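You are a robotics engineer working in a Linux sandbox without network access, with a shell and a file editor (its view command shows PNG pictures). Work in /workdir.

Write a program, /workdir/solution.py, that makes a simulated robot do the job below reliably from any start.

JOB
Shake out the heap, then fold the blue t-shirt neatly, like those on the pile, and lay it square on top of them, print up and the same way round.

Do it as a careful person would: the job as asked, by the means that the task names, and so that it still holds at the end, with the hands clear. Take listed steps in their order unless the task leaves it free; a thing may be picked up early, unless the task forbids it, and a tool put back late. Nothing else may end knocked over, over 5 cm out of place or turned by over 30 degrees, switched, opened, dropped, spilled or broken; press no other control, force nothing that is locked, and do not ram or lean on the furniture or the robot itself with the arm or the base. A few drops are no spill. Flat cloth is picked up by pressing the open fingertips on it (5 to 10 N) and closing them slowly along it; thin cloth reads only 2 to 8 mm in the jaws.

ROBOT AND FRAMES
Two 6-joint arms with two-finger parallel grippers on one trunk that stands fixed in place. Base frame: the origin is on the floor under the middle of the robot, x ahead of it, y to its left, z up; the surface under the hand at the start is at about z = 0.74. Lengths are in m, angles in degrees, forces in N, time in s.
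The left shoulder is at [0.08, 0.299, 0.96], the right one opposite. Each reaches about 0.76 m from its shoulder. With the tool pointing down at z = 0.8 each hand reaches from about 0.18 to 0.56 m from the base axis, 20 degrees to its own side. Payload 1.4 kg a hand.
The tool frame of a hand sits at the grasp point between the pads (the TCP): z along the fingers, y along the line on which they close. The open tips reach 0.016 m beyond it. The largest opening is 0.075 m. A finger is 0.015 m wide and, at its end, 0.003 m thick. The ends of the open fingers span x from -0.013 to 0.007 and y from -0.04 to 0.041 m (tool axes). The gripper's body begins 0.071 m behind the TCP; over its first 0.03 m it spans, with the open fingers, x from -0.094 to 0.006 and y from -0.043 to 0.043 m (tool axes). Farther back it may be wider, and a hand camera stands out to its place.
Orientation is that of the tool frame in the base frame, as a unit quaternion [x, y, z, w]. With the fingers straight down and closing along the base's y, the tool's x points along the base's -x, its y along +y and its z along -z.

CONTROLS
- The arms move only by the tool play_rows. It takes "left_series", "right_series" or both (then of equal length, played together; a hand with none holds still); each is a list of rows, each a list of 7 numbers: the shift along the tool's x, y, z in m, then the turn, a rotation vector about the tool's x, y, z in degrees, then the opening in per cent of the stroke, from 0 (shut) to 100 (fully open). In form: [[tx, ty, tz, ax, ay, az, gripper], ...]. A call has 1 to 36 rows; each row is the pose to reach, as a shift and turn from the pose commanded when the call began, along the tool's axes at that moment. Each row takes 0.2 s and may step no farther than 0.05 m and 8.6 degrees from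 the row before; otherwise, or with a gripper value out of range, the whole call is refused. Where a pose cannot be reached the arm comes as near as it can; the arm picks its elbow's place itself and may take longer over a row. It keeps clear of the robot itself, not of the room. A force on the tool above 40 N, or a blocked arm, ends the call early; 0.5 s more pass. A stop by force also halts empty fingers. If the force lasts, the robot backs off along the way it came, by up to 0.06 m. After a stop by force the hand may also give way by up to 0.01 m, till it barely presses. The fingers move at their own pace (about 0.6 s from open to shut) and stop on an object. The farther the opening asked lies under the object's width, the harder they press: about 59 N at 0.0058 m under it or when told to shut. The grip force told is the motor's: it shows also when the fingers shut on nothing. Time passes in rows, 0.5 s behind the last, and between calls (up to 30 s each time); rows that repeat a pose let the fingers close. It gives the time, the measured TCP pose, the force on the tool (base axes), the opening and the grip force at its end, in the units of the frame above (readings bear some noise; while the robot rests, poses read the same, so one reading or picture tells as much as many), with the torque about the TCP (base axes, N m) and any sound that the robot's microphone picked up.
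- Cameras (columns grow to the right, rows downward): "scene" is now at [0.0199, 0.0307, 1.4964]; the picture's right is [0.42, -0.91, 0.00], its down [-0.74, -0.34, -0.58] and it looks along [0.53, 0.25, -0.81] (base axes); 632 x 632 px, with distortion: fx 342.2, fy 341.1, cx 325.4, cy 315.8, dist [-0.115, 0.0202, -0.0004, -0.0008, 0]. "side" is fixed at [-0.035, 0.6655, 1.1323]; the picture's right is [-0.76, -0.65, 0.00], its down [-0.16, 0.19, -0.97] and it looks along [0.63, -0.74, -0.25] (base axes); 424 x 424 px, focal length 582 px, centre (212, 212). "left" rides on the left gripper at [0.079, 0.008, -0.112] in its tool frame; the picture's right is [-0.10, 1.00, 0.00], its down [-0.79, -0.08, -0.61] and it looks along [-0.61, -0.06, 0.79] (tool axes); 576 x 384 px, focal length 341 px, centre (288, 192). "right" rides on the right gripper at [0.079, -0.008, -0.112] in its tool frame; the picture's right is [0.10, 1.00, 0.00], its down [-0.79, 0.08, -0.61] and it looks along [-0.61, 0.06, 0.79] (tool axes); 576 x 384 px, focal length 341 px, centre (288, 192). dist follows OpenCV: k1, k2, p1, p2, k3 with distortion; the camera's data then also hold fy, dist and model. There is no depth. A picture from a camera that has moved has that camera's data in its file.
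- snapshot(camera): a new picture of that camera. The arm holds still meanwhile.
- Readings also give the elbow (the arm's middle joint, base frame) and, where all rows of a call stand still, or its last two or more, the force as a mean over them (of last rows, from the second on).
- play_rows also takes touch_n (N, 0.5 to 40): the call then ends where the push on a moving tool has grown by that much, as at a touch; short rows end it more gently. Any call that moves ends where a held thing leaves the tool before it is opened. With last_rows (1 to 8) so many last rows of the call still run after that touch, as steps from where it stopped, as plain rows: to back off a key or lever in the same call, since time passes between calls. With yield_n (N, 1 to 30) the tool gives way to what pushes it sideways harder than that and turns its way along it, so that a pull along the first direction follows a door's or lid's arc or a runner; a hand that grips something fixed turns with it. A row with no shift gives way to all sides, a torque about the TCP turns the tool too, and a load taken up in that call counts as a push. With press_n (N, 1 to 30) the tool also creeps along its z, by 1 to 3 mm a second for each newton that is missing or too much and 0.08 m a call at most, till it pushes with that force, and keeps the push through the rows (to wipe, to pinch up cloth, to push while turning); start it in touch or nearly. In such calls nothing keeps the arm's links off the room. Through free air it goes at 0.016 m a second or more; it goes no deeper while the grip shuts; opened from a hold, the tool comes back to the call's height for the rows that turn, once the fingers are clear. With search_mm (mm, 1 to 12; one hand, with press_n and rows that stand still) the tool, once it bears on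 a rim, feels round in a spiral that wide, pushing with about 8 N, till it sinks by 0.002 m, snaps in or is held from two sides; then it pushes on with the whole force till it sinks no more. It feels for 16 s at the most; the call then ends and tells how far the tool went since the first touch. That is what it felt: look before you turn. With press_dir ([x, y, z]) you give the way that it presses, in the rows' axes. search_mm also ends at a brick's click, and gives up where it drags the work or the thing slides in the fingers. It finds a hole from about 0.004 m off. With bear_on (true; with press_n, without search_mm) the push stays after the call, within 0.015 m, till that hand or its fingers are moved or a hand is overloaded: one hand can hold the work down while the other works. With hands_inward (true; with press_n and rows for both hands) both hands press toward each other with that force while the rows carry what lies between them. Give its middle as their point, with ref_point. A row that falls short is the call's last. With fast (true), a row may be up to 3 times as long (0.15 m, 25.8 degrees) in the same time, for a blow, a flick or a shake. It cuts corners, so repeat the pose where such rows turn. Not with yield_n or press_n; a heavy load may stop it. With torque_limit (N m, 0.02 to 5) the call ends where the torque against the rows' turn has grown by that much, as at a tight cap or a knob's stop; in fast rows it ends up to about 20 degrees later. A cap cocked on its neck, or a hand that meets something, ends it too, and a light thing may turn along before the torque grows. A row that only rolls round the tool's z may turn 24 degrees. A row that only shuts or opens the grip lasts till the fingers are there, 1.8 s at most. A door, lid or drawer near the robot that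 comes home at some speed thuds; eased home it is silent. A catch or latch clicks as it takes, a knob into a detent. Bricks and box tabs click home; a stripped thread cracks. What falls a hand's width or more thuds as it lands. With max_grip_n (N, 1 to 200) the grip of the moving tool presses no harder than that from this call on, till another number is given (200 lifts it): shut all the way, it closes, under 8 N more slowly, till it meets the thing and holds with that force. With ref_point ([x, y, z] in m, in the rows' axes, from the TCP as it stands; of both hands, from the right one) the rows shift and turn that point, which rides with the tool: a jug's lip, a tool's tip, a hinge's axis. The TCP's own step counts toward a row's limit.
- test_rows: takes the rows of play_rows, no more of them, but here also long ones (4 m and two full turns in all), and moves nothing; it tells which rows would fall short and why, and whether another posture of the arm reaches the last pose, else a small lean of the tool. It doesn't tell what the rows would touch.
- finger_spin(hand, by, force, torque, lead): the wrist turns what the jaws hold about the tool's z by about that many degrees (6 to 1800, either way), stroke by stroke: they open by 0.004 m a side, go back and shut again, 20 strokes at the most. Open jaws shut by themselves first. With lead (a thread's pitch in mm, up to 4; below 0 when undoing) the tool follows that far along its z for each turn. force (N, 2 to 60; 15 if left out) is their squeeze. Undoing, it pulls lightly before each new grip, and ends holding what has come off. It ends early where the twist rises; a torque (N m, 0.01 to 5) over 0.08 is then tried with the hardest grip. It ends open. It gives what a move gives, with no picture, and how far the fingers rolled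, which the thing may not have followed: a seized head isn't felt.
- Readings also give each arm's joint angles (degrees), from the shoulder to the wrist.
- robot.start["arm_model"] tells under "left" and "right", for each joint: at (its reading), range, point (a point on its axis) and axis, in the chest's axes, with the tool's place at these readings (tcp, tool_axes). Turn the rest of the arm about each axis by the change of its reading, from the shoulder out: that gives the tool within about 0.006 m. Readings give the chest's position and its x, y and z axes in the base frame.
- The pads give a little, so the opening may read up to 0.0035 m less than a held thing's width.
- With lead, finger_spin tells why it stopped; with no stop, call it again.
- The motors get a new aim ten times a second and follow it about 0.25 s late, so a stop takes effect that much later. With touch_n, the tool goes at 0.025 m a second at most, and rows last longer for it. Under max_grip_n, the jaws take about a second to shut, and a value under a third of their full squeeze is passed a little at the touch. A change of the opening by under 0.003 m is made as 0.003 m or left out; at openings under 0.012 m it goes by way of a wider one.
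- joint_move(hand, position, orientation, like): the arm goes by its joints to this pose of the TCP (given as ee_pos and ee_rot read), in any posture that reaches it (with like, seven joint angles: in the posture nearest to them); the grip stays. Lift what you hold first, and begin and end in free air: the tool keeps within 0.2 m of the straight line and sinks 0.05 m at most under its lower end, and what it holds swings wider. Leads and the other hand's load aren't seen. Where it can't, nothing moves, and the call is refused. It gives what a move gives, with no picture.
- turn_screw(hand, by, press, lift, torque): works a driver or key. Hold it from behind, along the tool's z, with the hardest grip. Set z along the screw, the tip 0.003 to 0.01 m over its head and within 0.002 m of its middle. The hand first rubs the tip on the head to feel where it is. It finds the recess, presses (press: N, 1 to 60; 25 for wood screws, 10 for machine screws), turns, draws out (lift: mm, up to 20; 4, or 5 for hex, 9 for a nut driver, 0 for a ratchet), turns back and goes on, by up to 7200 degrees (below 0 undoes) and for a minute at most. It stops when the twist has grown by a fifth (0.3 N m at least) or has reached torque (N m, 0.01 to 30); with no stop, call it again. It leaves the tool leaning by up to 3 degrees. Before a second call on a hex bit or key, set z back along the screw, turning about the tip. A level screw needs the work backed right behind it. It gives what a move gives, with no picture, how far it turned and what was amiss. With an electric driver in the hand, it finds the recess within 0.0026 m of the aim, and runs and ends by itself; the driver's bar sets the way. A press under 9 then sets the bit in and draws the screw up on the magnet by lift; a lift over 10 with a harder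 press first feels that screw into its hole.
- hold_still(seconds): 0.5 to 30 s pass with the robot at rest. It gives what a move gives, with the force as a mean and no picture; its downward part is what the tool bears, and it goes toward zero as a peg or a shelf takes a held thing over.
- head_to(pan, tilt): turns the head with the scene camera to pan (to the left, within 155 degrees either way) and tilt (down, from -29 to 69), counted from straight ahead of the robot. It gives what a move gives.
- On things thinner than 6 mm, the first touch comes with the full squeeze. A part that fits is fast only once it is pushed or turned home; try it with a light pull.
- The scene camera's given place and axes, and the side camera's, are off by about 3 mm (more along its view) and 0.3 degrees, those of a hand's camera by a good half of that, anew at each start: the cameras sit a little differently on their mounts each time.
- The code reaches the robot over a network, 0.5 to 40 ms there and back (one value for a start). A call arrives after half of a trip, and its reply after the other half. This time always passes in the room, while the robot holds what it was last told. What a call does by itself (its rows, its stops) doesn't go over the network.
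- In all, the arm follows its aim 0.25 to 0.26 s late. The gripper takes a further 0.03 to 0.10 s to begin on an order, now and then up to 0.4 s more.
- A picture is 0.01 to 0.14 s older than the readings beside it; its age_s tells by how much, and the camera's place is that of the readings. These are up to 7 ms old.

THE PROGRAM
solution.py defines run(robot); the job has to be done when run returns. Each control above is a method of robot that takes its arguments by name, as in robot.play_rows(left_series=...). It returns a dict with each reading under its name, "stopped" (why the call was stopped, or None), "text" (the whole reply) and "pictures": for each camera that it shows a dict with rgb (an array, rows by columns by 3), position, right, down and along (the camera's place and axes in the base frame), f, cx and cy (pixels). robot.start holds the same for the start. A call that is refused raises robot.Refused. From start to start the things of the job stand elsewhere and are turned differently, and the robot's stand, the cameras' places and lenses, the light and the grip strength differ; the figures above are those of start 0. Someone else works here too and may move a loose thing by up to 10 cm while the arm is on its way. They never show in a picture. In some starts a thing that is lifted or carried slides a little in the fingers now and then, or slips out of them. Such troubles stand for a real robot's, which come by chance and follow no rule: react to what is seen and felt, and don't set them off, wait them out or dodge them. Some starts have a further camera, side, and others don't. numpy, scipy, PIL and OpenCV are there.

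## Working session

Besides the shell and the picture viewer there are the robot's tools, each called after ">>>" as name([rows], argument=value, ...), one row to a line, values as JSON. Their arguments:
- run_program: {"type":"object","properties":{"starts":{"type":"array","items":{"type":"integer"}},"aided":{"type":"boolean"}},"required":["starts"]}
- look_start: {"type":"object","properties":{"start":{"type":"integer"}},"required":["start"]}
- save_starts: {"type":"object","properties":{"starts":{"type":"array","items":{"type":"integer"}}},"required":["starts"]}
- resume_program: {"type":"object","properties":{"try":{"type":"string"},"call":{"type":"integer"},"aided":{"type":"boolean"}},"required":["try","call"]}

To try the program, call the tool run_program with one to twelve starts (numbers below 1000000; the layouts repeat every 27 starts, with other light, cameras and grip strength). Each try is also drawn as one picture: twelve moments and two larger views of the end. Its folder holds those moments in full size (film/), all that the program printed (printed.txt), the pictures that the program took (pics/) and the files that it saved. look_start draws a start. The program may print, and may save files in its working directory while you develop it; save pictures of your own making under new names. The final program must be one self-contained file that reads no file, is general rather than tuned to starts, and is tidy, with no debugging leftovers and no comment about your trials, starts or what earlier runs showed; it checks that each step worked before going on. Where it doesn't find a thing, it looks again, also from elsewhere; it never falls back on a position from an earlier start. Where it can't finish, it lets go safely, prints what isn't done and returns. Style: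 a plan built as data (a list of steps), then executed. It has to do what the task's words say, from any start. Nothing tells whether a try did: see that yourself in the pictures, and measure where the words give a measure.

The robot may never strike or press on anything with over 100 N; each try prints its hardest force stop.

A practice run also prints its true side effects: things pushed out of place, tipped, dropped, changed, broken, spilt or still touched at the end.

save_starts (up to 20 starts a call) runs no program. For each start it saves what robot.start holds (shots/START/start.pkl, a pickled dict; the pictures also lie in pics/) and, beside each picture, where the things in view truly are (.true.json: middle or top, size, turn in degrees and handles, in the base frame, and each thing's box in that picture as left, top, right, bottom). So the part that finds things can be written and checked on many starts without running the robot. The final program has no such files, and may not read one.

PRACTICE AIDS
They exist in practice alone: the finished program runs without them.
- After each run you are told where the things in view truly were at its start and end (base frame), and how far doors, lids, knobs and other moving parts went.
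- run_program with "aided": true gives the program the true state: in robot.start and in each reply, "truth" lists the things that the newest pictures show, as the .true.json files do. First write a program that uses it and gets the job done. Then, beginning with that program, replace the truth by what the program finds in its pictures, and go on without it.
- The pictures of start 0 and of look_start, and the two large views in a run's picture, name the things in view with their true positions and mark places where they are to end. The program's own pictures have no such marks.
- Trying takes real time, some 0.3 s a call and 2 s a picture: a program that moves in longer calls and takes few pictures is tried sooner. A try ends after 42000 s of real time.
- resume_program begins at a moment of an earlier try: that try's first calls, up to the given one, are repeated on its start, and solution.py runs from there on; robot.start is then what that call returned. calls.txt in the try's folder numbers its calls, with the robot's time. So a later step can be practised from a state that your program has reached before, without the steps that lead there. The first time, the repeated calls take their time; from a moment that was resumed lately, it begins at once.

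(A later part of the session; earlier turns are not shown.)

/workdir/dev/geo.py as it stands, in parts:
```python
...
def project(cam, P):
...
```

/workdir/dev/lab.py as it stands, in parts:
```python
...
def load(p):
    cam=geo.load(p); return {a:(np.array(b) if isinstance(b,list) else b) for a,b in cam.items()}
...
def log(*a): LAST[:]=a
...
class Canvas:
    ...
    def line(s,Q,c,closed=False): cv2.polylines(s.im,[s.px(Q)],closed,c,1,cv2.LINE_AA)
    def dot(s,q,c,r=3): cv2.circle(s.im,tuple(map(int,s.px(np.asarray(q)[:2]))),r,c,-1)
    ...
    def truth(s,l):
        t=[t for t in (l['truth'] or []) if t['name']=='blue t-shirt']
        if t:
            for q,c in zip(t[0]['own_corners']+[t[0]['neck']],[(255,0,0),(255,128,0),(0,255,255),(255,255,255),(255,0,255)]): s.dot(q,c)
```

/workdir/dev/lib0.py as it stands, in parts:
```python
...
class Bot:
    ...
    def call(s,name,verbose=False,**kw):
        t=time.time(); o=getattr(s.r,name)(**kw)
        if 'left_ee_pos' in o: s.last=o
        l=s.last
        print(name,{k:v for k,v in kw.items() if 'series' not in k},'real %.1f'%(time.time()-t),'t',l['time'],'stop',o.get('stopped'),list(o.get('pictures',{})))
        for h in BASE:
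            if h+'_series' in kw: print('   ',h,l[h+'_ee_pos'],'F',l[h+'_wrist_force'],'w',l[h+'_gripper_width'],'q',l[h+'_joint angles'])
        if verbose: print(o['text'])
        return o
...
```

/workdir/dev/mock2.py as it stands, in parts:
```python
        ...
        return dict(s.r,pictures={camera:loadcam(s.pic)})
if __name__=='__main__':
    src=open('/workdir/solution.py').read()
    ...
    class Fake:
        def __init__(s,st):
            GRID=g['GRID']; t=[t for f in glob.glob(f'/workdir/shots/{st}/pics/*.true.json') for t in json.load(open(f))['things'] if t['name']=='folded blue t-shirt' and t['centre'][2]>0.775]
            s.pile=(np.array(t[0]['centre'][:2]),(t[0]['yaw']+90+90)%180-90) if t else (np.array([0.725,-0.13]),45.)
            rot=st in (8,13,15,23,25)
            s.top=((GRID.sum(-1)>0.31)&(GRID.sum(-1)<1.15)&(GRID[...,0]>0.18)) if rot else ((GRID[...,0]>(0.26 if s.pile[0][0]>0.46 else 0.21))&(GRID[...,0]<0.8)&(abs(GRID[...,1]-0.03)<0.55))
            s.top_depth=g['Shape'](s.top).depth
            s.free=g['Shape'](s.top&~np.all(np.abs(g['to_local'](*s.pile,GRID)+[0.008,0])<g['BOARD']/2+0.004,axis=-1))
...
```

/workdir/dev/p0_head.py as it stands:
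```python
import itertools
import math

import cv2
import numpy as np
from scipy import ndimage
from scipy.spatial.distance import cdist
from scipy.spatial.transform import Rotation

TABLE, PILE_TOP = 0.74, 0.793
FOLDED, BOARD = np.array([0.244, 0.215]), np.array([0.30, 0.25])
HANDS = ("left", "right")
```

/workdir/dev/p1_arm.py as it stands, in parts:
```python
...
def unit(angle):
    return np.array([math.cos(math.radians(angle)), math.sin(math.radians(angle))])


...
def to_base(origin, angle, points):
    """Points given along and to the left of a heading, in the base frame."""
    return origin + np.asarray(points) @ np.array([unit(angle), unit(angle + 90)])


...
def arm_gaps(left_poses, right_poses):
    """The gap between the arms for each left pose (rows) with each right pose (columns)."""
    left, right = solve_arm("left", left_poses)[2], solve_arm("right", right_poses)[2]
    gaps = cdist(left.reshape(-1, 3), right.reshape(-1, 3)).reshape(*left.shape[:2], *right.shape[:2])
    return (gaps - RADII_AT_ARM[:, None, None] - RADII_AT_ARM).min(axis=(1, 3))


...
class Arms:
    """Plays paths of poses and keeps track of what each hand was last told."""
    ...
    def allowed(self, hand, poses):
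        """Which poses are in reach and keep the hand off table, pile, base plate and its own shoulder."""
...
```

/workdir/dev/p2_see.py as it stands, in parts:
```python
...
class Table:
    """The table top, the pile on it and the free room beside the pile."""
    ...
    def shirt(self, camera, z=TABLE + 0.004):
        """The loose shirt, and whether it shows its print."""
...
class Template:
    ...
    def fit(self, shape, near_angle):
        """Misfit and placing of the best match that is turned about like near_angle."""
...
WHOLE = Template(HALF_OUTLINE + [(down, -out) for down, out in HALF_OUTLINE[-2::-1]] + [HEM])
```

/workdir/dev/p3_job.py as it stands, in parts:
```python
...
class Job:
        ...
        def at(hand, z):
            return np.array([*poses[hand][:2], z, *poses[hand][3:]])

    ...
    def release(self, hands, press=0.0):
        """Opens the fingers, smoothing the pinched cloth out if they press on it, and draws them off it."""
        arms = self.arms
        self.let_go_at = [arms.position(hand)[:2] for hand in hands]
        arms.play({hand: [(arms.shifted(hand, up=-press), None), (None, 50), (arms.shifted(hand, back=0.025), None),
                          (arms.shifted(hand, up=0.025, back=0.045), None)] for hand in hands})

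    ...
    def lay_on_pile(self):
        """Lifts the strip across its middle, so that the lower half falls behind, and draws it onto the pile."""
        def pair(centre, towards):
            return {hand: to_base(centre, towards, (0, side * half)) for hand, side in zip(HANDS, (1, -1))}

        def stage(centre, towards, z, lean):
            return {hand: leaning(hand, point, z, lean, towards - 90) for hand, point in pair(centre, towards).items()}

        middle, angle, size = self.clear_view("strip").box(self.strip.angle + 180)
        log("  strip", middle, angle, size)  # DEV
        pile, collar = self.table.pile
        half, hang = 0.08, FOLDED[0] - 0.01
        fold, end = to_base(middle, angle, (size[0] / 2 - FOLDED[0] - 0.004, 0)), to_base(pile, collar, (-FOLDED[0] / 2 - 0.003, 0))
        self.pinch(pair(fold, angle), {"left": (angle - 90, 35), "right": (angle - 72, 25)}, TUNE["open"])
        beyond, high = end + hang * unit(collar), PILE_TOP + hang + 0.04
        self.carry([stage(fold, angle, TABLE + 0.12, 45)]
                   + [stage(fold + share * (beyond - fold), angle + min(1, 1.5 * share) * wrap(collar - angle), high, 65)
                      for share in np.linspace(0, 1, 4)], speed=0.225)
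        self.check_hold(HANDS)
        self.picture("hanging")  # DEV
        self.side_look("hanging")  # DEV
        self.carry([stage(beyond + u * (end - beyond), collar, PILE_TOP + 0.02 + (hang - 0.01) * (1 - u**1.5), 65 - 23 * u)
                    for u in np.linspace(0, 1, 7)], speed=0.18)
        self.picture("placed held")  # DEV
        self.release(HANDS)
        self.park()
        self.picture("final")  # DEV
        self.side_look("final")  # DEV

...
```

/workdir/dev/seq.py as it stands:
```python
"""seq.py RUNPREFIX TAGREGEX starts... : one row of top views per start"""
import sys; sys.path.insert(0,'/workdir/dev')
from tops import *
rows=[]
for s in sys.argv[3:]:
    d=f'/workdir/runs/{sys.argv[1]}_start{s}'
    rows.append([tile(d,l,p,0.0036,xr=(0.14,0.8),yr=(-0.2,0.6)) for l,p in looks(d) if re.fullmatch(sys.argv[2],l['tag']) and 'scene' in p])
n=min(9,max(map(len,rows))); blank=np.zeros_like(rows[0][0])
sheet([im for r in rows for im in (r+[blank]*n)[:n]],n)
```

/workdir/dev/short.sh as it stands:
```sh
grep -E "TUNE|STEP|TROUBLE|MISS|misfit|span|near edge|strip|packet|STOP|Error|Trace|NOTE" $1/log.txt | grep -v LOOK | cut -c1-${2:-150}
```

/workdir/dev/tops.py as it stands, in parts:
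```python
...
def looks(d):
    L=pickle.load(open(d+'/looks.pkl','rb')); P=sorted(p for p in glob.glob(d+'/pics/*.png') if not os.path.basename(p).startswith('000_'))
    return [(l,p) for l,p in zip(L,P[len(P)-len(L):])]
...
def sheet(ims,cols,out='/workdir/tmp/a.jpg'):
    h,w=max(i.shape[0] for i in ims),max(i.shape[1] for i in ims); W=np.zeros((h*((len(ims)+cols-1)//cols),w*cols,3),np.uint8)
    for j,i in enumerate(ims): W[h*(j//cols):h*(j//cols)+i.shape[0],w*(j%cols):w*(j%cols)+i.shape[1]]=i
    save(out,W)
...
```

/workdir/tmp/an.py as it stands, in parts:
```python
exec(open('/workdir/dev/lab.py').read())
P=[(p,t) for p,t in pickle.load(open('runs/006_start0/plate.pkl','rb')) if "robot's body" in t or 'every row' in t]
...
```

View /workdir/tmp/a.jpg

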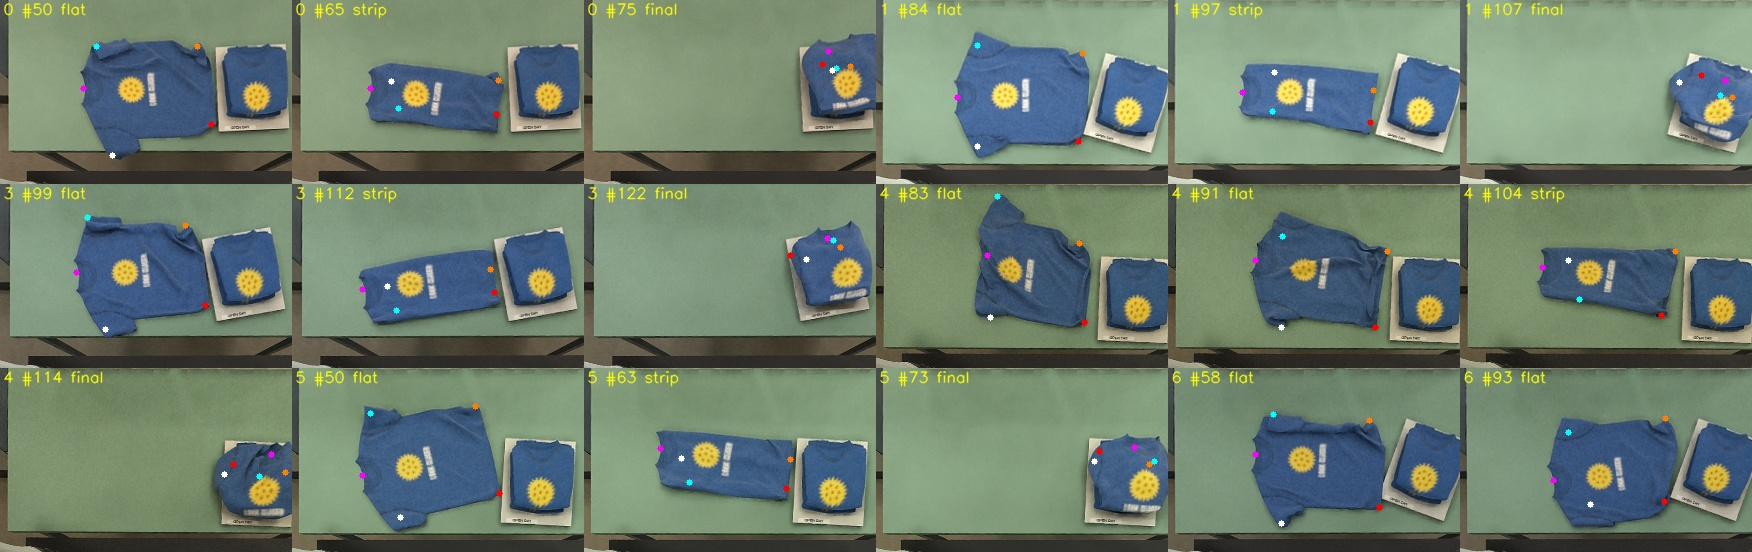

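```bash
cd /workdir && cat > dev/fin.py <<'E'
"""fin.py RUN starts : zoomed strip / hanging / final views"""
exec(open('/workdir/dev/lab.py').read())
def crop(cam,c,half=0.22,size=330):
    u=project(cam,np.array(c)); d=(np.array(c)-cam['position'])@cam['along']; r=half*cam['f']/d
    M=np.array([[size/2/r,0,size/2-u[0]*size/2/r],[0,size/2/r,size/2-u[1]*size/2/r]])
    return cv2.warpAffine(cam['rgb'],M,(size,size),flags=cv2.INTER_CUBIC),M
def pile_truth(d):
    for l,p in looks(d):
        for t in l['truth'] or []:
            if t['name']=='folded blue t-shirt' and t['centre'][2]>0.775: return np.array(t['centre'][:2]),(t['yaw']+180)%180-90
    m=re.findall(r'pile \(array\(\[(.*),(.*)\]\), (.*)\)',open(d+'/log.txt').read())[-1]; return np.array([float(m[0]),float(m[1])]),float(m[2])
if __name__=='__main__':
    ims=[]; tags=sys.argv[2].split(',')
    for s in sys.argv[3:]:
        d=f'/workdir/runs/{sys.argv[1]}_start{s}'; P=pile_truth(d)
        for tag in tags:
            for l,p in looks(d):
                if l['tag']!=tag or 'scene' not in p: continue
                cam=load(p); t=[t for t in (l['truth'] or []) if t['name']=='blue t-shirt']
                c=[*P[0],0.8] if tag in('final','placed held') else t[0]['centre'] if t else (np.array(l['r']['left_ee_pos'])+l['r']['right_ee_pos'])/2-[0,0,0.1] if tag=='hanging' else [0.45,0.1,0.75]
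                im,M=crop(cam,c,0.3 if tag in('strip','flat') else 0.21)
                im=np.clip(im*1.35,0,255).astype(np.uint8)
                px=lambda Q:(project(cam,np.array(Q))@M[:,:2].T+M[:,2]).round().astype(np.int32)
                if tag=='final':
                    R=to_base(*P,np.array([[1,1],[1,-1],[-1,-1],[-1,1]])*FOLDED/2); cv2.polylines(im,[px(np.c_[R,[0.805]*4])],True,(0,255,0),1,cv2.LINE_AA)
                if t:
                    for q,c in zip(t[0]['own_corners']+[t[0]['neck']],[(255,0,0),(255,128,0),(0,255,255),(255,255,255),(255,0,255)]): cv2.circle(im,tuple(map(int,px(q))),2,c,-1)
                cv2.putText(im,f"{s} #{l['n']} {tag}",(3,14),0,0.5,(255,255,0),1,cv2.LINE_AA); ims.append(im)
    sheet(ims,min(len(ims),6 if len(tags)!=4 else 4))
E
python3 dev/fin.py 017 hanging,final 0 1 3 4 5; for s in 0 1 3 4 5; do echo == $s; sed -n '/LOOK strip/,$p' runs/017_start$s/log.txt | grep -E "LOOK (strip|hanging|final)|w=[0-9]\.[0-9]$" | sed -e "s/'centre.*top_z'://" -e "s/'own_corners'://" -e "s/'lies_open'://" | awk '!/LOOK/ || !seen[$3]++' | cut -c1-200; done
```

```text
== 0
  #65 LOOK strip { 0.766,  [[0.389, -0.137, 0.742], [0.511, -0.144, 0.742], [0.411, 0.217, 0.741], [0.506, 0.241, 0.755]],  0.53, 'neck': [0.483, 0.319, 0.742]}
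      l [0.367 0.088 0.728] y-6 t35 b0 err=[14 -7 15] F=[-1  0  6] w=4.4
      r [0.521 0.06  0.717] y12 t25 b0 err=[13 12 39] F=[-2 -1  6] w=4.6
      l [ 0.594 -0.221  1.067] y-86 t55 b67 err=[3 5 3] F=[-9 10 -3] w=3.5
      r [ 0.606 -0.381  1.067] y-86 t11 b64 err=[-4 11  1] F=[-9  3 -3] w=4.2
  #69 LOOK hanging { 1.077,  [[0.608, -0.235, 0.848], [0.625, -0.337, 0.858], [0.62, -0.281, 0.864], [0.617, -0.279, 0.885]],  0.1, 'neck': [0.626, -0.244, 0.834]}
      l [ 0.361 -0.238  0.813] y-86 t37 b21 err=[ 7  0 19] F=[ 2 -2  2] w=3.3
      r [ 0.373 -0.398  0.813] y-86 t14 b40 err=[7 1 8] F=[1 1 4] w=4.0
  #75 LOOK final { 0.83,  [[0.567, -0.257, 0.802], [0.56, -0.361, 0.805], [0.552, -0.31, 0.794], [0.547, -0.294, 0.804]],  0.32, 'neck': [0.614, -0.282, 0.788]}
== 1
  #97 LOOK strip { 0.762,  [[0.358, -0.13, 0.742], [0.475, -0.139, 0.741], [0.4, 0.225, 0.741], [0.538, 0.218, 0.747]],  0.52, 'neck': [0.467, 0.33, 0.742]}
      l [0.379 0.1   0.728] y-8 t35 b0 err=[ 25 -13  28] F=[-3  2 11] w=6.1
      r [0.532 0.068 0.717] y10 t28 b0 err=[10  8 28] F=[-3 -3  4] w=3.8
      l [ 0.561 -0.259  1.067] y-104 t43 b73 err=[-3  1 -2] F=[-12  11  -4] w=2.6
      r [ 0.522 -0.414  1.067] y-104 t-0 b65 err=[ -7  11 -14] F=[-5  4 -4] w=2.9
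  #101 LOOK hanging { 1.074,  [[0.552, -0.269, 0.795], [0.527, -0.392, 0.857], [0.516, -0.35, 0.87], [0.59, -0.266, 0.841]],  0.11, 'neck': [0.531, -0.342, 0.835]}
      l [ 0.334 -0.202  0.813] y-104 t29 b31 err=[  2 -11  12] F=[ 3 -5  2] w=2.6
      r [ 0.295 -0.358  0.813] y-104 t-6 b30 err=[3 3 3] F=[4 2 2] w=2.9
  #107 LOOK final { 0.842,  [[0.53, -0.271, 0.799], [0.45, -0.382, 0.802], [0.455, -0.336, 0.81], [0.504, -0.189, 0.76]],  0.33, 'neck': [0.509, -0.357, 0.795]}
== 3
  #112 LOOK strip { 0.767,  [[0.408, -0.13, 0.742], [0.493, -0.114, 0.742], [0.344, 0.225, 0.741], [0.431, 0.256, 0.751]],  0.56, 'neck': [0.42, 0.346, 0.742]}
      l [0.352 0.088 0.728] y26 t41 b0 err=[13 -9 19] F=[-1 -1  8] w=4.9
      r [0.505 0.101 0.717] y32 t28 b0 err=[11 13 35] F=[-10 -10   6] w=3.2
      l [ 0.575 -0.176  1.067] y-79 t47 b58 err=[ 3  0 13] F=[-6  7 -4] w=3.6
      r [ 0.605 -0.333  1.067] y-79 t13 b64 err=[-4  8 -3] F=[-7  1 -4] w=2.9
  #116 LOOK hanging { 1.072,  [[0.614, -0.162, 0.847], [0.609, -0.325, 0.837], [0.622, -0.289, 0.829], [0.607, -0.21, 0.895]],  0.13, 'neck': [0.624, -0.245, 0.829]}
      l [ 0.345 -0.22   0.813] y-79 t40 b15 err=[ 6 -3 17] F=[ 1 -2  2] w=3.4
      r [ 0.375 -0.377  0.813] y-79 t16 b39 err=[1 9 1] F=[1 3 3] w=2.9
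  #122 LOOK final { 0.828,  [[0.541, -0.142, 0.797], [0.57, -0.323, 0.801], [0.596, -0.297, 0.795], [0.528, -0.202, 0.806]],  0.33, 'neck': [0.603, -0.277, 0.795]}
== 4
  #104 LOOK strip { 0.776,  [[0.328, -0.126, 0.742], [0.558, -0.175, 0.742], [0.384, 0.171, 0.741], [0.524, 0.21, 0.745]],  0.53, 'neck': [0.499, 0.303, 0.742]}
      l [0.396 0.076 0.728] y-10 t35 b0 err=[ 21 -15  30] F=[-3  2 10] w=2.1
      r [0.547 0.04  0.717] y8 t28 b0 err=[ 9  6 29] F=[-11  -8   5] w=5.4
      l [ 0.501 -0.251  1.067] y-90 t45 b59 err=[-5 -5 11] F=[-5  7 -4] w=2.1
      r [ 0.501 -0.411  1.067] y-90 t13 b64 err=[ -9  11 -14] F=[-5  2 -5] w=4.5
  #108 LOOK hanging { 1.076,  [[0.477, -0.236, 0.805], [0.481, -0.42, 0.852], [0.498, -0.326, 0.898], [0.521, -0.216, 0.847]],  0.14, 'neck': [0.501, -0.371, 0.831]}
      l [ 0.267 -0.251  0.813] y-90 t39 b18 err=[  3 -14  24] F=[0 0 3] w=2.1
      r [ 0.267 -0.411  0.813] y-90 t6 b32 err=[2 9 0] F=[1 3 3] w=4.5
  #114 LOOK final { 0.849,  [[0.451, -0.241, 0.797], [0.423, -0.427, 0.795], [0.409, -0.335, 0.799], [0.415, -0.207, 0.755]],  0.33, 'neck': [0.489, -0.376, 0.798]}
== 5
  #63 LOOK strip { 0.768,  [[0.368, -0.128, 0.742], [0.47, -0.143, 0.741], [0.387, 0.219, 0.741], [0.474, 0.248, 0.746]],  0.55, 'neck': [0.509, 0.326, 0.742]}
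      l [0.369 0.1   0.728] y-6 t35 b0 err=[ 20 -13  22] F=[-2  1  8] w=5.3
      r [0.523 0.076 0.717] y12 t28 b0 err=[13 11 34] F=[-5 -5  7] w=2.8
      l [ 0.507 -0.208  1.067] y-90 t43 b55 err=[ 3  1 12] F=[-6  8 -4] w=4.3
      r [ 0.507 -0.368  1.067] y-90 t8 b65 err=[ -7   4 -14] F=[-5  2 -3] w=2.5
  #67 LOOK hanging { 1.073,  [[0.519, -0.179, 0.84], [0.467, -0.406, 0.815], [0.497, -0.387, 0.813], [0.539, -0.216, 0.893]],  0.14, 'neck': [0.541, -0.284, 0.831]}
      l [ 0.273 -0.208  0.813] y-90 t38 b19 err=[ 6 -3 15] F=[ 1 -1  3] w=4.3
      r [ 0.273 -0.368  0.813] y-84 t-0 b35 err=[-2  2 -1] F=[0 3 2] w=2.5
  #73 LOOK final { 0.831,  [[0.498, -0.205, 0.795], [0.451, -0.386, 0.761], [0.463, -0.403, 0.753], [0.463, -0.188, 0.798]],  0.35, 'neck': [0.514, -0.33, 0.796]}
```

View /workdir/tmp/a.jpg

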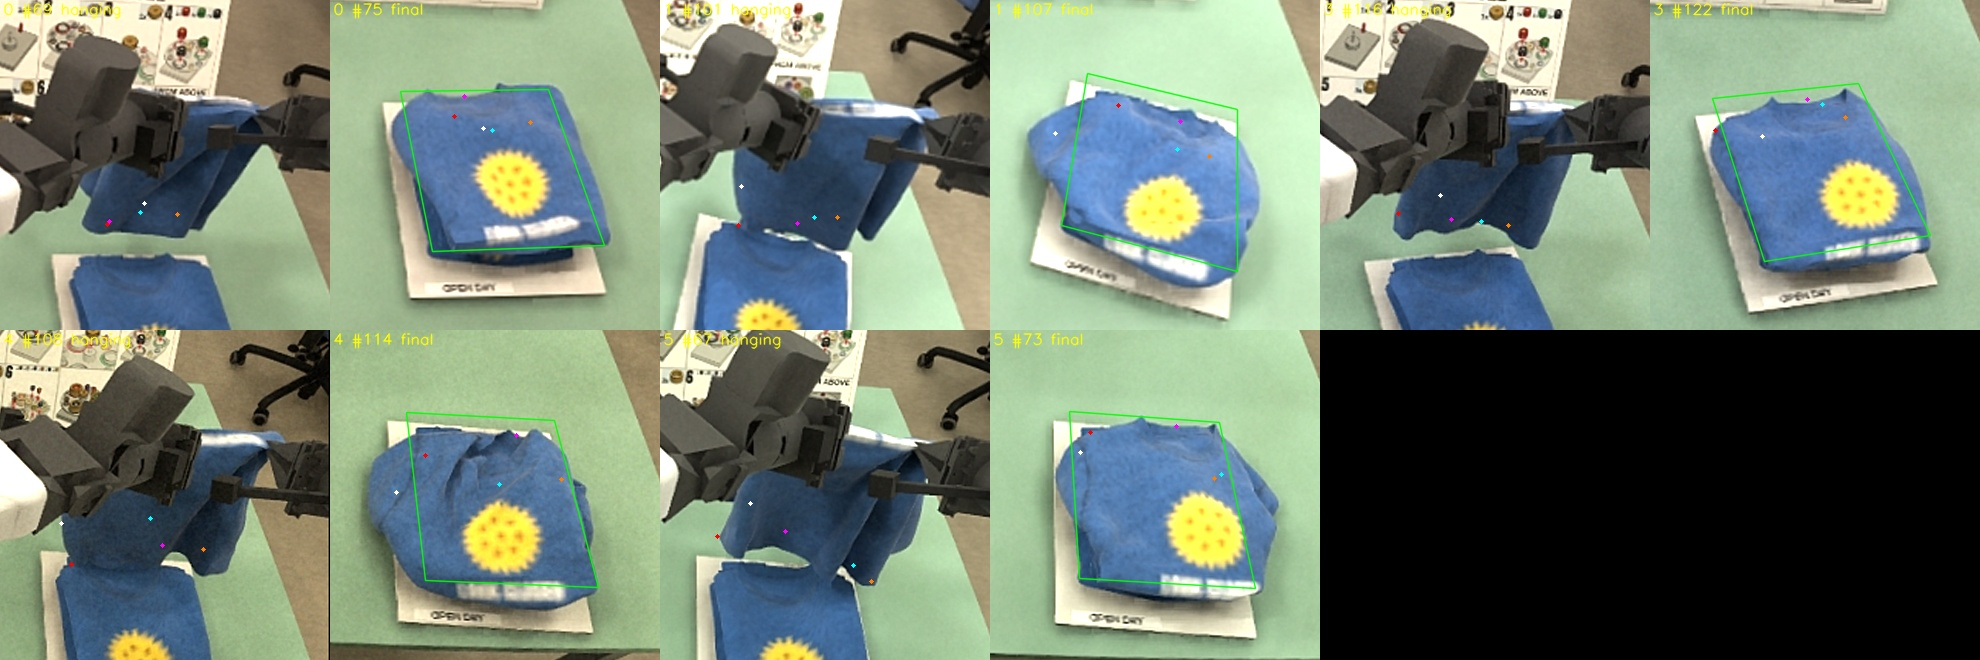

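```bash
cd /workdir && cat > tmp/k2.py <<'E'
exec(open('/workdir/dev/lab.py').read())
class R: start=pickle.load(open('/workdir/shots/0/start.pkl','rb'))
A=Arms(R)
def opts(hand,p,z,yaws,tilts,banks):
    P=np.array([(*p,z,y,t,b) for y in yaws for t in tilts for b in banks],float); return P[A.allowed(hand,P)]
# pinch on the strip
for c,ang in (((0.45,0.1),90),((0.45,0.1),82),((0.44,0.1),100),((0.44,0.08),70),((0.42,0.08),60)):
  for half in (0.08,0.065,0.055):
    pl,pr=[to_base(np.array(c),ang,(0,s*half)) for s in (1,-1)]
    L=opts('left',pl,0.728,ang-90+np.arange(-24,25,4),np.arange(-15,50,3),[0]); Rr=opts('right',pr-0.012*unit(40),0.717,ang-90+np.arange(-24,25,4),np.arange(-15,50,3),[0])
    if not len(L) or not len(Rr): print(c,ang,half,'none',len(L),len(Rr)); continue
    g=arm_gaps(L,Rr); i,j=np.unravel_index(g.argmax(),g.shape)
    L2=opts('left',pl,0.745,ang-90+np.arange(-24,25,8),np.arange(-15,60,5),np.arange(-50,51,10)); g2=arm_gaps(L2,Rr); i2,j2=np.unravel_index(g2.argmax(),g2.shape)
    R3=opts('right',pr,0.745,ang-90+np.arange(-24,25,8),np.arange(-15,60,5),np.arange(-50,51,10)); g3=arm_gaps(L,R3); i3,j3=np.unravel_index(g3.argmax(),g3.shape)
    print(c,ang,half,'both %.3f'%g.max(),L[i,3:],Rr[j,3:],'| left first %.3f'%g2.max(),L2[i2,3:],Rr[j2,3:],'| right first %.3f'%g3.max(),L[i3,3:],R3[j3,3:])
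for P,ang in (((0.49,-0.3),4),((0.433,-0.323),-23),((0.39,-0.326),0),((0.5,-0.27),26),((0.72,-0.12),35),((0.72,-0.12),59)):
  A.pile=(np.array(P),ang)
  for half in (0.08,0.057):
    for flip in (0,180):
      out=''
      for z,alongs in ((1.02,np.arange(0.14,-0.05,-0.01)),(0.815,[-0.1])):
        for along in alongs:
          pl,pr=[to_base(np.array(P),ang,(along,s*half)) for s in (1,-1)]
          L=opts('left',pl,z,ang-90+np.arange(-20,21,10),np.arange(-15,76,7.5),np.arange(0,85,12)); Rr=opts('right',pr,z,ang-90+flip+np.arange(-20,21,10),np.arange(-15,76,7.5),np.arange(0,85,12))
          if len(L) and len(Rr):
            g=arm_gaps(L,Rr)
            if g.max()>0.03 or z<0.9:
              cost=np.linalg.norm(L[:,3:]-[ang-90,30,30],axis=1)[:,None]**2+np.linalg.norm(Rr[:,3:]-[ang-90+flip,10,30],axis=1)**2+1e7*np.maximum(0.03-g,0)
              i,j=np.unravel_index(cost.argmin(),g.shape); out+=f' | {along:.2f} g{g[i,j]:.3f} {L[i,3:]-[ang-90,0,0]} {Rr[j,3:]-[ang-90,0,0]}'; break
      print(P,ang,half,flip,out)
E
python3 tmp/k2.py | sed 's/  */ /g; s/\. / /g; s/\.\]/]/g'
```

```text
(0.45, 0.1) 90 0.08 both 0.054 [-24 42 0] [24 30 0] | left first 0.056 [-16 35 -50] [24 30 0] | right first 0.120 [-24 42 0] [16 15 50]
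(0.45, 0.1) 90 0.065 both 0.037 [-16 42 0] [24 27 0] | left first 0.051 [-24 35 -50] [24 27 0] | right first 0.092 [-12 42 0] [ 0 0 50]
(0.45, 0.1) 90 0.055 both 0.028 [-16 42 0] [24 24 0] | left first 0.053 [-16 35 -50] [24 24 0] | right first 0.073 [-8 42 0] [-16 -15 50]
(0.45, 0.1) 82 0.08 both 0.057 [-32 42 0] [16 27 0] | left first 0.061 [-24 35 -50] [16 27 0] | right first 0.123 [-12 42 0] [16 15 50]
(0.45, 0.1) 82 0.065 both 0.043 [-32 42 0] [16 24 0] | left first 0.055 [-32 35 -50] [16 24 0] | right first 0.094 [-12 42 0] [ 8 5 50]
(0.45, 0.1) 82 0.055 both 0.029 [-24 42 0] [16 24 0] | left first 0.054 [-24 35 -50] [16 24 0] | right first 0.075 [-16 42 0] [-16 -15 50]
(0.44, 0.1) 100 0.08 both 0.050 [-14 39 0] [34 27 0] | left first 0.057 [ -6 35 -50] [34 27 0] | right first 0.104 [-14 39 0] [34 30 50]
(0.44, 0.1) 100 0.065 both 0.039 [-14 42 0] [34 24 0] | left first 0.052 [-14 35 -50] [34 24 0] | right first 0.090 [ 6 42 0] [34 25 50]
(0.44, 0.1) 100 0.055 both 0.027 [-6 42 0] [34 24 0] | left first 0.051 [ -6 35 -50] [34 24 0] | right first 0.071 [ 2 42 0] [18 10 50]
(0.44, 0.08) 70 0.08 both 0.064 [-44 42 0] [ 4 21 0] | left first 0.070 [-28 35 -50] [ 4 21 0] | right first 0.127 [-24 42 0] [ 4 0 50]
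(0.44, 0.08) 70 0.065 both 0.047 [-44 42 0] [ 4 18 0] | left first 0.063 [-44 35 -50] [ 4 18 0] | right first 0.098 [-24 42 0] [-12 -15 50]
(0.44, 0.08) 70 0.055 both 0.038 [-44 42 0] [ 4 21 0] | left first 0.059 [-36 35 -50] [ 4 18 0] | right first 0.078 [-24 42 0] [ -4 -10 50]
(0.42, 0.08) 60 0.08 both 0.073 [-54 42 0] [-6 12 0] | left first 0.086 [-22 35 -50] [-6 12 0] | right first 0.129 [-34 42 0] [ -6 -10 50]
(0.42, 0.08) 60 0.065 both 0.062 [-18 42 0] [-54 -6 0] | left first 0.091 [-54 40 40] [-54 -6 0] | right first 0.100 [-34 42 0] [ -6 -15 50]
(0.42, 0.08) 60 0.055 both 0.063 [-26 42 0] [-54 -15 0] | left first 0.075 [ -6 35 -50] [-54 -15 0] | right first 0.081 [-34 42 0] [ -6 -15 50]
(0.49, -0.3) 4 0.08 0 | 0.14 g0.083 [ 0 45 72] [ 0 7.5 36 ] | -0.10 g0.035 [ 0 30 24] [ 0 7.5 24 ]
(0.49, -0.3) 4 0.08 180 | -0.10 g0.088 [ 0 30 24] [180 7.5 24 ]
(0.49, -0.3) 4 0.057 0 | 0.14 g0.071 [-10 45 84] [ 0 7.5 36 ] | -0.10 g0.031 [ 0 30 24] [10 0 36]
(0.49, -0.3) 4 0.057 180 | -0.10 g0.059 [ 0 30 24] [180 7.5 24 ]
(0.433, -0.323) -23 0.08 0 | 0.11 g0.092 [ 0 30 84] [ 0 7.5 24 ] | -0.10 g0.035 [ 0 30 24] [ 0 7.5 24 ]
(0.433, -0.323) -23 0.08 180 | 0.11 g0.129 [ 0 30 84] [160 45 0] | -0.10 g0.096 [ 0 30 24] [180 7.5 24 ]
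(0.433, -0.323) -23 0.057 0 | 0.10 g0.073 [ 0 37.5 84 ] [ 0 7.5 24 ] | -0.10 g0.035 [-10 37.5 36 ] [ 0 0 24]
(0.433, -0.323) -23 0.057 180 | 0.10 g0.084 [ 0 37.5 84 ] [160 37.5 0 ] | -0.10 g0.059 [ 0 30 24] [180 7.5 24 ]
(0.39, -0.326) 0 0.08 0 | 0.14 g0.086 [ 0 52.5 48 ] [ 0 7.5 24 ] | -0.10 g0.035 [ 0 30 24] [ 0 7.5 24 ]
(0.39, -0.326) 0 0.08 180 | 0.01 g0.040 [-10 37.5 36 ] [190 -15 0] | -0.10 g0.096 [ 0 30 24] [180 7.5 24 ]
(0.39, -0.326) 0 0.057 0 | 0.14 g0.055 [-10 45 60] [ 0 7.5 24 ] | -0.10 g0.031 [ 0 30 24] [10 0 36]
(0.39, -0.326) 0 0.057 180 | -0.02 g0.031 [ 0 45 48] [190 -15 0] | -0.10 g0.059 [ 0 30 24] [180 7.5 24 ]
(0.5, -0.27) 26 0.08 0 | 0.14 g0.052 [ 0 52.5 36 ] [-10 15 36] | -0.10 g0.049 [ 0 37.5 24 ] [ 0 7.5 24 ]
(0.5, -0.27) 26 0.08 180 | -0.10 g0.045 [ 0 37.5 24 ] [170 -7.5 24 ]
(0.5, -0.27) 26 0.057 0 | 0.14 g0.038 [-10 52.5 48 ] [-10 7.5 36 ] | -0.10 g0.035 [-10 37.5 24 ] [ 0 0 36]
(0.5, -0.27) 26 0.057 180 | -0.10 g0.048 [ 0 37.5 36 ] [170 0 24]
(0.72, -0.12) 35 0.08 0 | 0.07 g0.038 [-10 52.5 60 ] [-10 22.5 84 ] | -0.10 g0.049 [ 0 37.5 36 ] [ 0 7.5 36 ]
(0.72, -0.12) 35 0.08 180 
(0.72, -0.12) 35 0.057 0 | 0.08 g0.035 [-20 67.5 72 ] [-20 7.5 84 ] | -0.10 g0.040 [ 0 45 24] [ 0 0 36]
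(0.72, -0.12) 35 0.057 180 
(0.72, -0.12) 59 0.08 0 | 0.03 g0.030 [-20 60 36] [ 0 37.5 84 ] | -0.10 g0.039 [ 0 60 24] [ 0 30 36]
(0.72, -0.12) 59 0.08 180 
(0.72, -0.12) 59 0.057 0 | 0.05 g0.034 [-20 67.5 36 ] [-10 22.5 84 ] | -0.10 g0.035 [-20 60 24] [-10 15 48]
(0.72, -0.12) 59 0.057 180 
```

```bash
cd /workdir && cat > tmp/f1.py <<'E'
exec(open('/workdir/dev/lab.py').read())
ims=[]
for s in sys.argv[2:]:
    d=f'/workdir/runs/{sys.argv[1]}_start{s}'; L=looks(d); table=Table(load([p for l,p in L if l['tag']=='survey'][-1]))
    M=pickle.load(open(d+'/moves.pkl','rb'))
    l,p=[(l,p) for l,p in L if l['tag']=='flat'][-1]; cam=load(p); sh=table.shirt(cam); m,pl=WHOLE.fit(sh,-88)
    c=Canvas(cam,xr=(0.2,0.72),yr=(-0.2,0.4),res=0.0016,text=f'{s}'); c.im=np.clip(c.im*1.4,0,255).astype(np.uint8); c.line(pl.at(WHOLE.points),(255,255,0)); c.line(pl.at([(0,0),(0.47,0)]),(255,255,0)); c.truth(l)
    nd=[x['n'] for x,_ in L if x['tag']=='draping'][0]
    r=[m for m in M if m['n']==nd-2][0]['r']
    for h in HANDS: c.dot(r[h+'_ee_pos'],(0,255,0))
    ims.append(c.im)
    l,p=[(l,p) for l,p in L if l['tag']=='strip'][-1]; cam=load(p)
    c=Canvas(cam,xr=(0.28,0.62),yr=(-0.2,0.4),res=0.0016,z=0.752,text=f'{s}'); c.im=np.clip(c.im*1.4,0,255).astype(np.uint8); c.truth(l)
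    r=[m for m in M if m['n']==l['n']+2][0]['r']
    for h in HANDS: c.dot(r[h+'_ee_pos']+Rotation.from_quat(r[h+'_ee_rot']).apply([0,0,0.016]),(0,255,0))
    ims[-1]=np.vstack([ims[-1],c.im])
sheet(ims,5)
E
python3 tmp/f1.py 017 0 1 3 4 5
```

```text
(no output)
```

View /workdir/tmp/a.jpg

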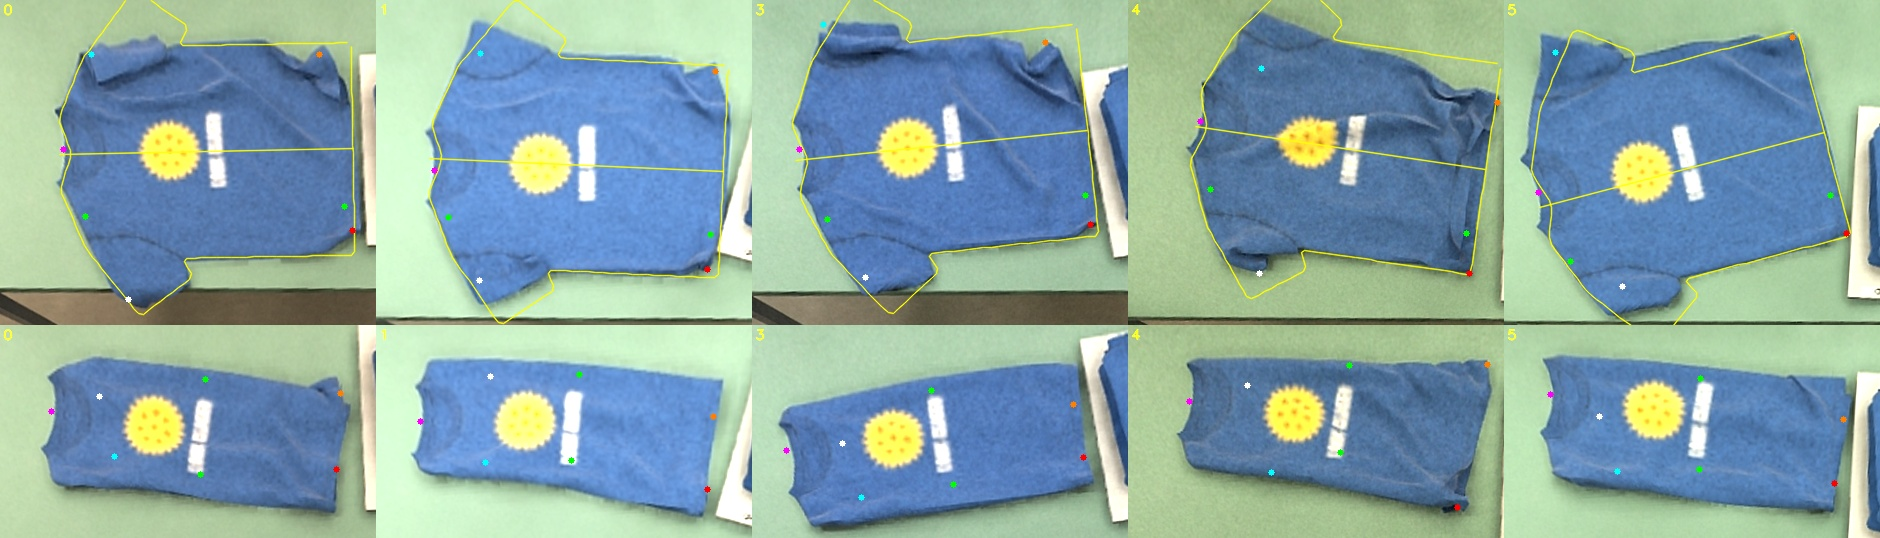

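```bash
cd /workdir && for s in 0 6; do echo == $s; grep -B3 "MISS" runs/017_start$s/log.txt | grep -E "^ +r |MISS" | cut -c1-150; done; python3 dev/seq.py 017 'laid|line|flat' 1 2 3 4 7 8 10 11 13; for s in 7 8 13 11; do echo == $s; sh dev/short.sh runs/017_start$s 130; done
```

```text
== 0
      r [ 0.372 -0.168  0.728] y91 t5 b0 err=[14 -2 24] F=[-2 -1 13] w=0.0
  MISS ['right']
      r [ 0.377 -0.156  0.723] y91 t5 b0 err=[21  3 20] F=[ 2  0 10] w=0.0
  MISS ['right']
== 6
      r [ 0.624 -0.016  0.715] y27 t35 b0 err=[14  9 36] F=[-3 -2  5] w=0.0
  MISS ['right']
      r [ 0.617 -0.007  0.71 ] y28 t35 b0 err=[18 11 41] F=[-8 -4  7] w=0.0
  MISS ['right']
      r [0.609 0.002 0.705] y29 t32 b0 err=[22 17 48] F=[-10  -5   9] w=0.0
  MISS ['right']
      r [ 0.654 -0.003  0.712] y27 t41 b0 err=[19 13 43] F=[-10  -6   8] w=0.0
  MISS ['right']
== 7
STEP find the table and the pile t 0.0
STEP shake out the heap t 3.2
STEP spread the shirt t 17.9
  span 0.425 slack 0.009 True
  body misfit 0.0079 area 0.103 [0.631 0.12 ] -14.925 face up False
  span 0.437 slack 0.000 False
  body misfit 0.0015 area 0.103 [0.578 0.184] -2.625 face up False
STEP lay it flat t 75.1
  body misfit 0.0015 area 0.103 [0.578 0.184] -2.625 face up False
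  MISS ['right']
  flat misfit 0.0085 area 0.154 [0.414 0.313] -72.325 True
  body misfit 0.0069 area 0.154 [ 0.538 -0.125] -79.175 face up True
  flat misfit 0.0101 area 0.132 [0.516 0.324] -85.925 True
  body misfit 0.0064 area 0.132 [ 0.553 -0.126] -83.075 face up True
TROUBLE the shirt does not lie flat on its back
STEP spread the shirt t 129.9
  body misfit 0.0064 area 0.132 [ 0.553 -0.126] -83.625 face up True
  span 0.373 slack 0.000 True
== 8
STEP find the table and the pile t 0.0
STEP shake out the heap t 3.3
STEP spread the shirt t 19.0
  span 0.457 slack 0.012 False
  body misfit 0.0074 area 0.103 [0.563 0.303] 26.125 face up False
  span 0.465 slack 0.019 False
  body misfit 0.0049 area 0.119 [0.62  0.271] 11.25 face up False
  span 0.489 slack 0.007 True
  body misfit 0.0074 area 0.108 [0.566 0.302] 27.675 face up False
  span 0.460 slack 0.009 False
  body misfit 0.0061 area 0.124 [0.645 0.278] 11.95 face up False
== 13
STEP find the table and the pile t 0.0
STEP shake out the heap t 3.4
STEP spread the shirt t 22.9
  span 0.421 slack 0.008 False
  body misfit 0.0077 area 0.091 [0.613 0.248] 20.05 face up False
  span 0.451 slack 0.000 False
  span 0.472 slack 0.007 False
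  body misfit 0.0079 area 0.107 [0.582 0.331] 30.5 face up False
  span 0.460 slack 0.003 False
== 11
STEP find the table and the pile t 0.0
STEP shake out the heap t 3.0
STEP spread the shirt t 18.4
  span 0.436 slack 0.007 False
  span 0.469 slack 0.003 False
  body misfit 0.0063 area 0.106 [0.523 0.241] 24.25 face up False
  span 0.478 slack 0.010 False
  body misfit 0.0078 area 0.123 [0.605 0.125] -24.45 face up True
  span 0.454 slack 0.000 True
  span 0.447 slack 0.001 True
  body misfit 0.0077 area 0.127 [0.63  0.162] -18.125 face up False
```

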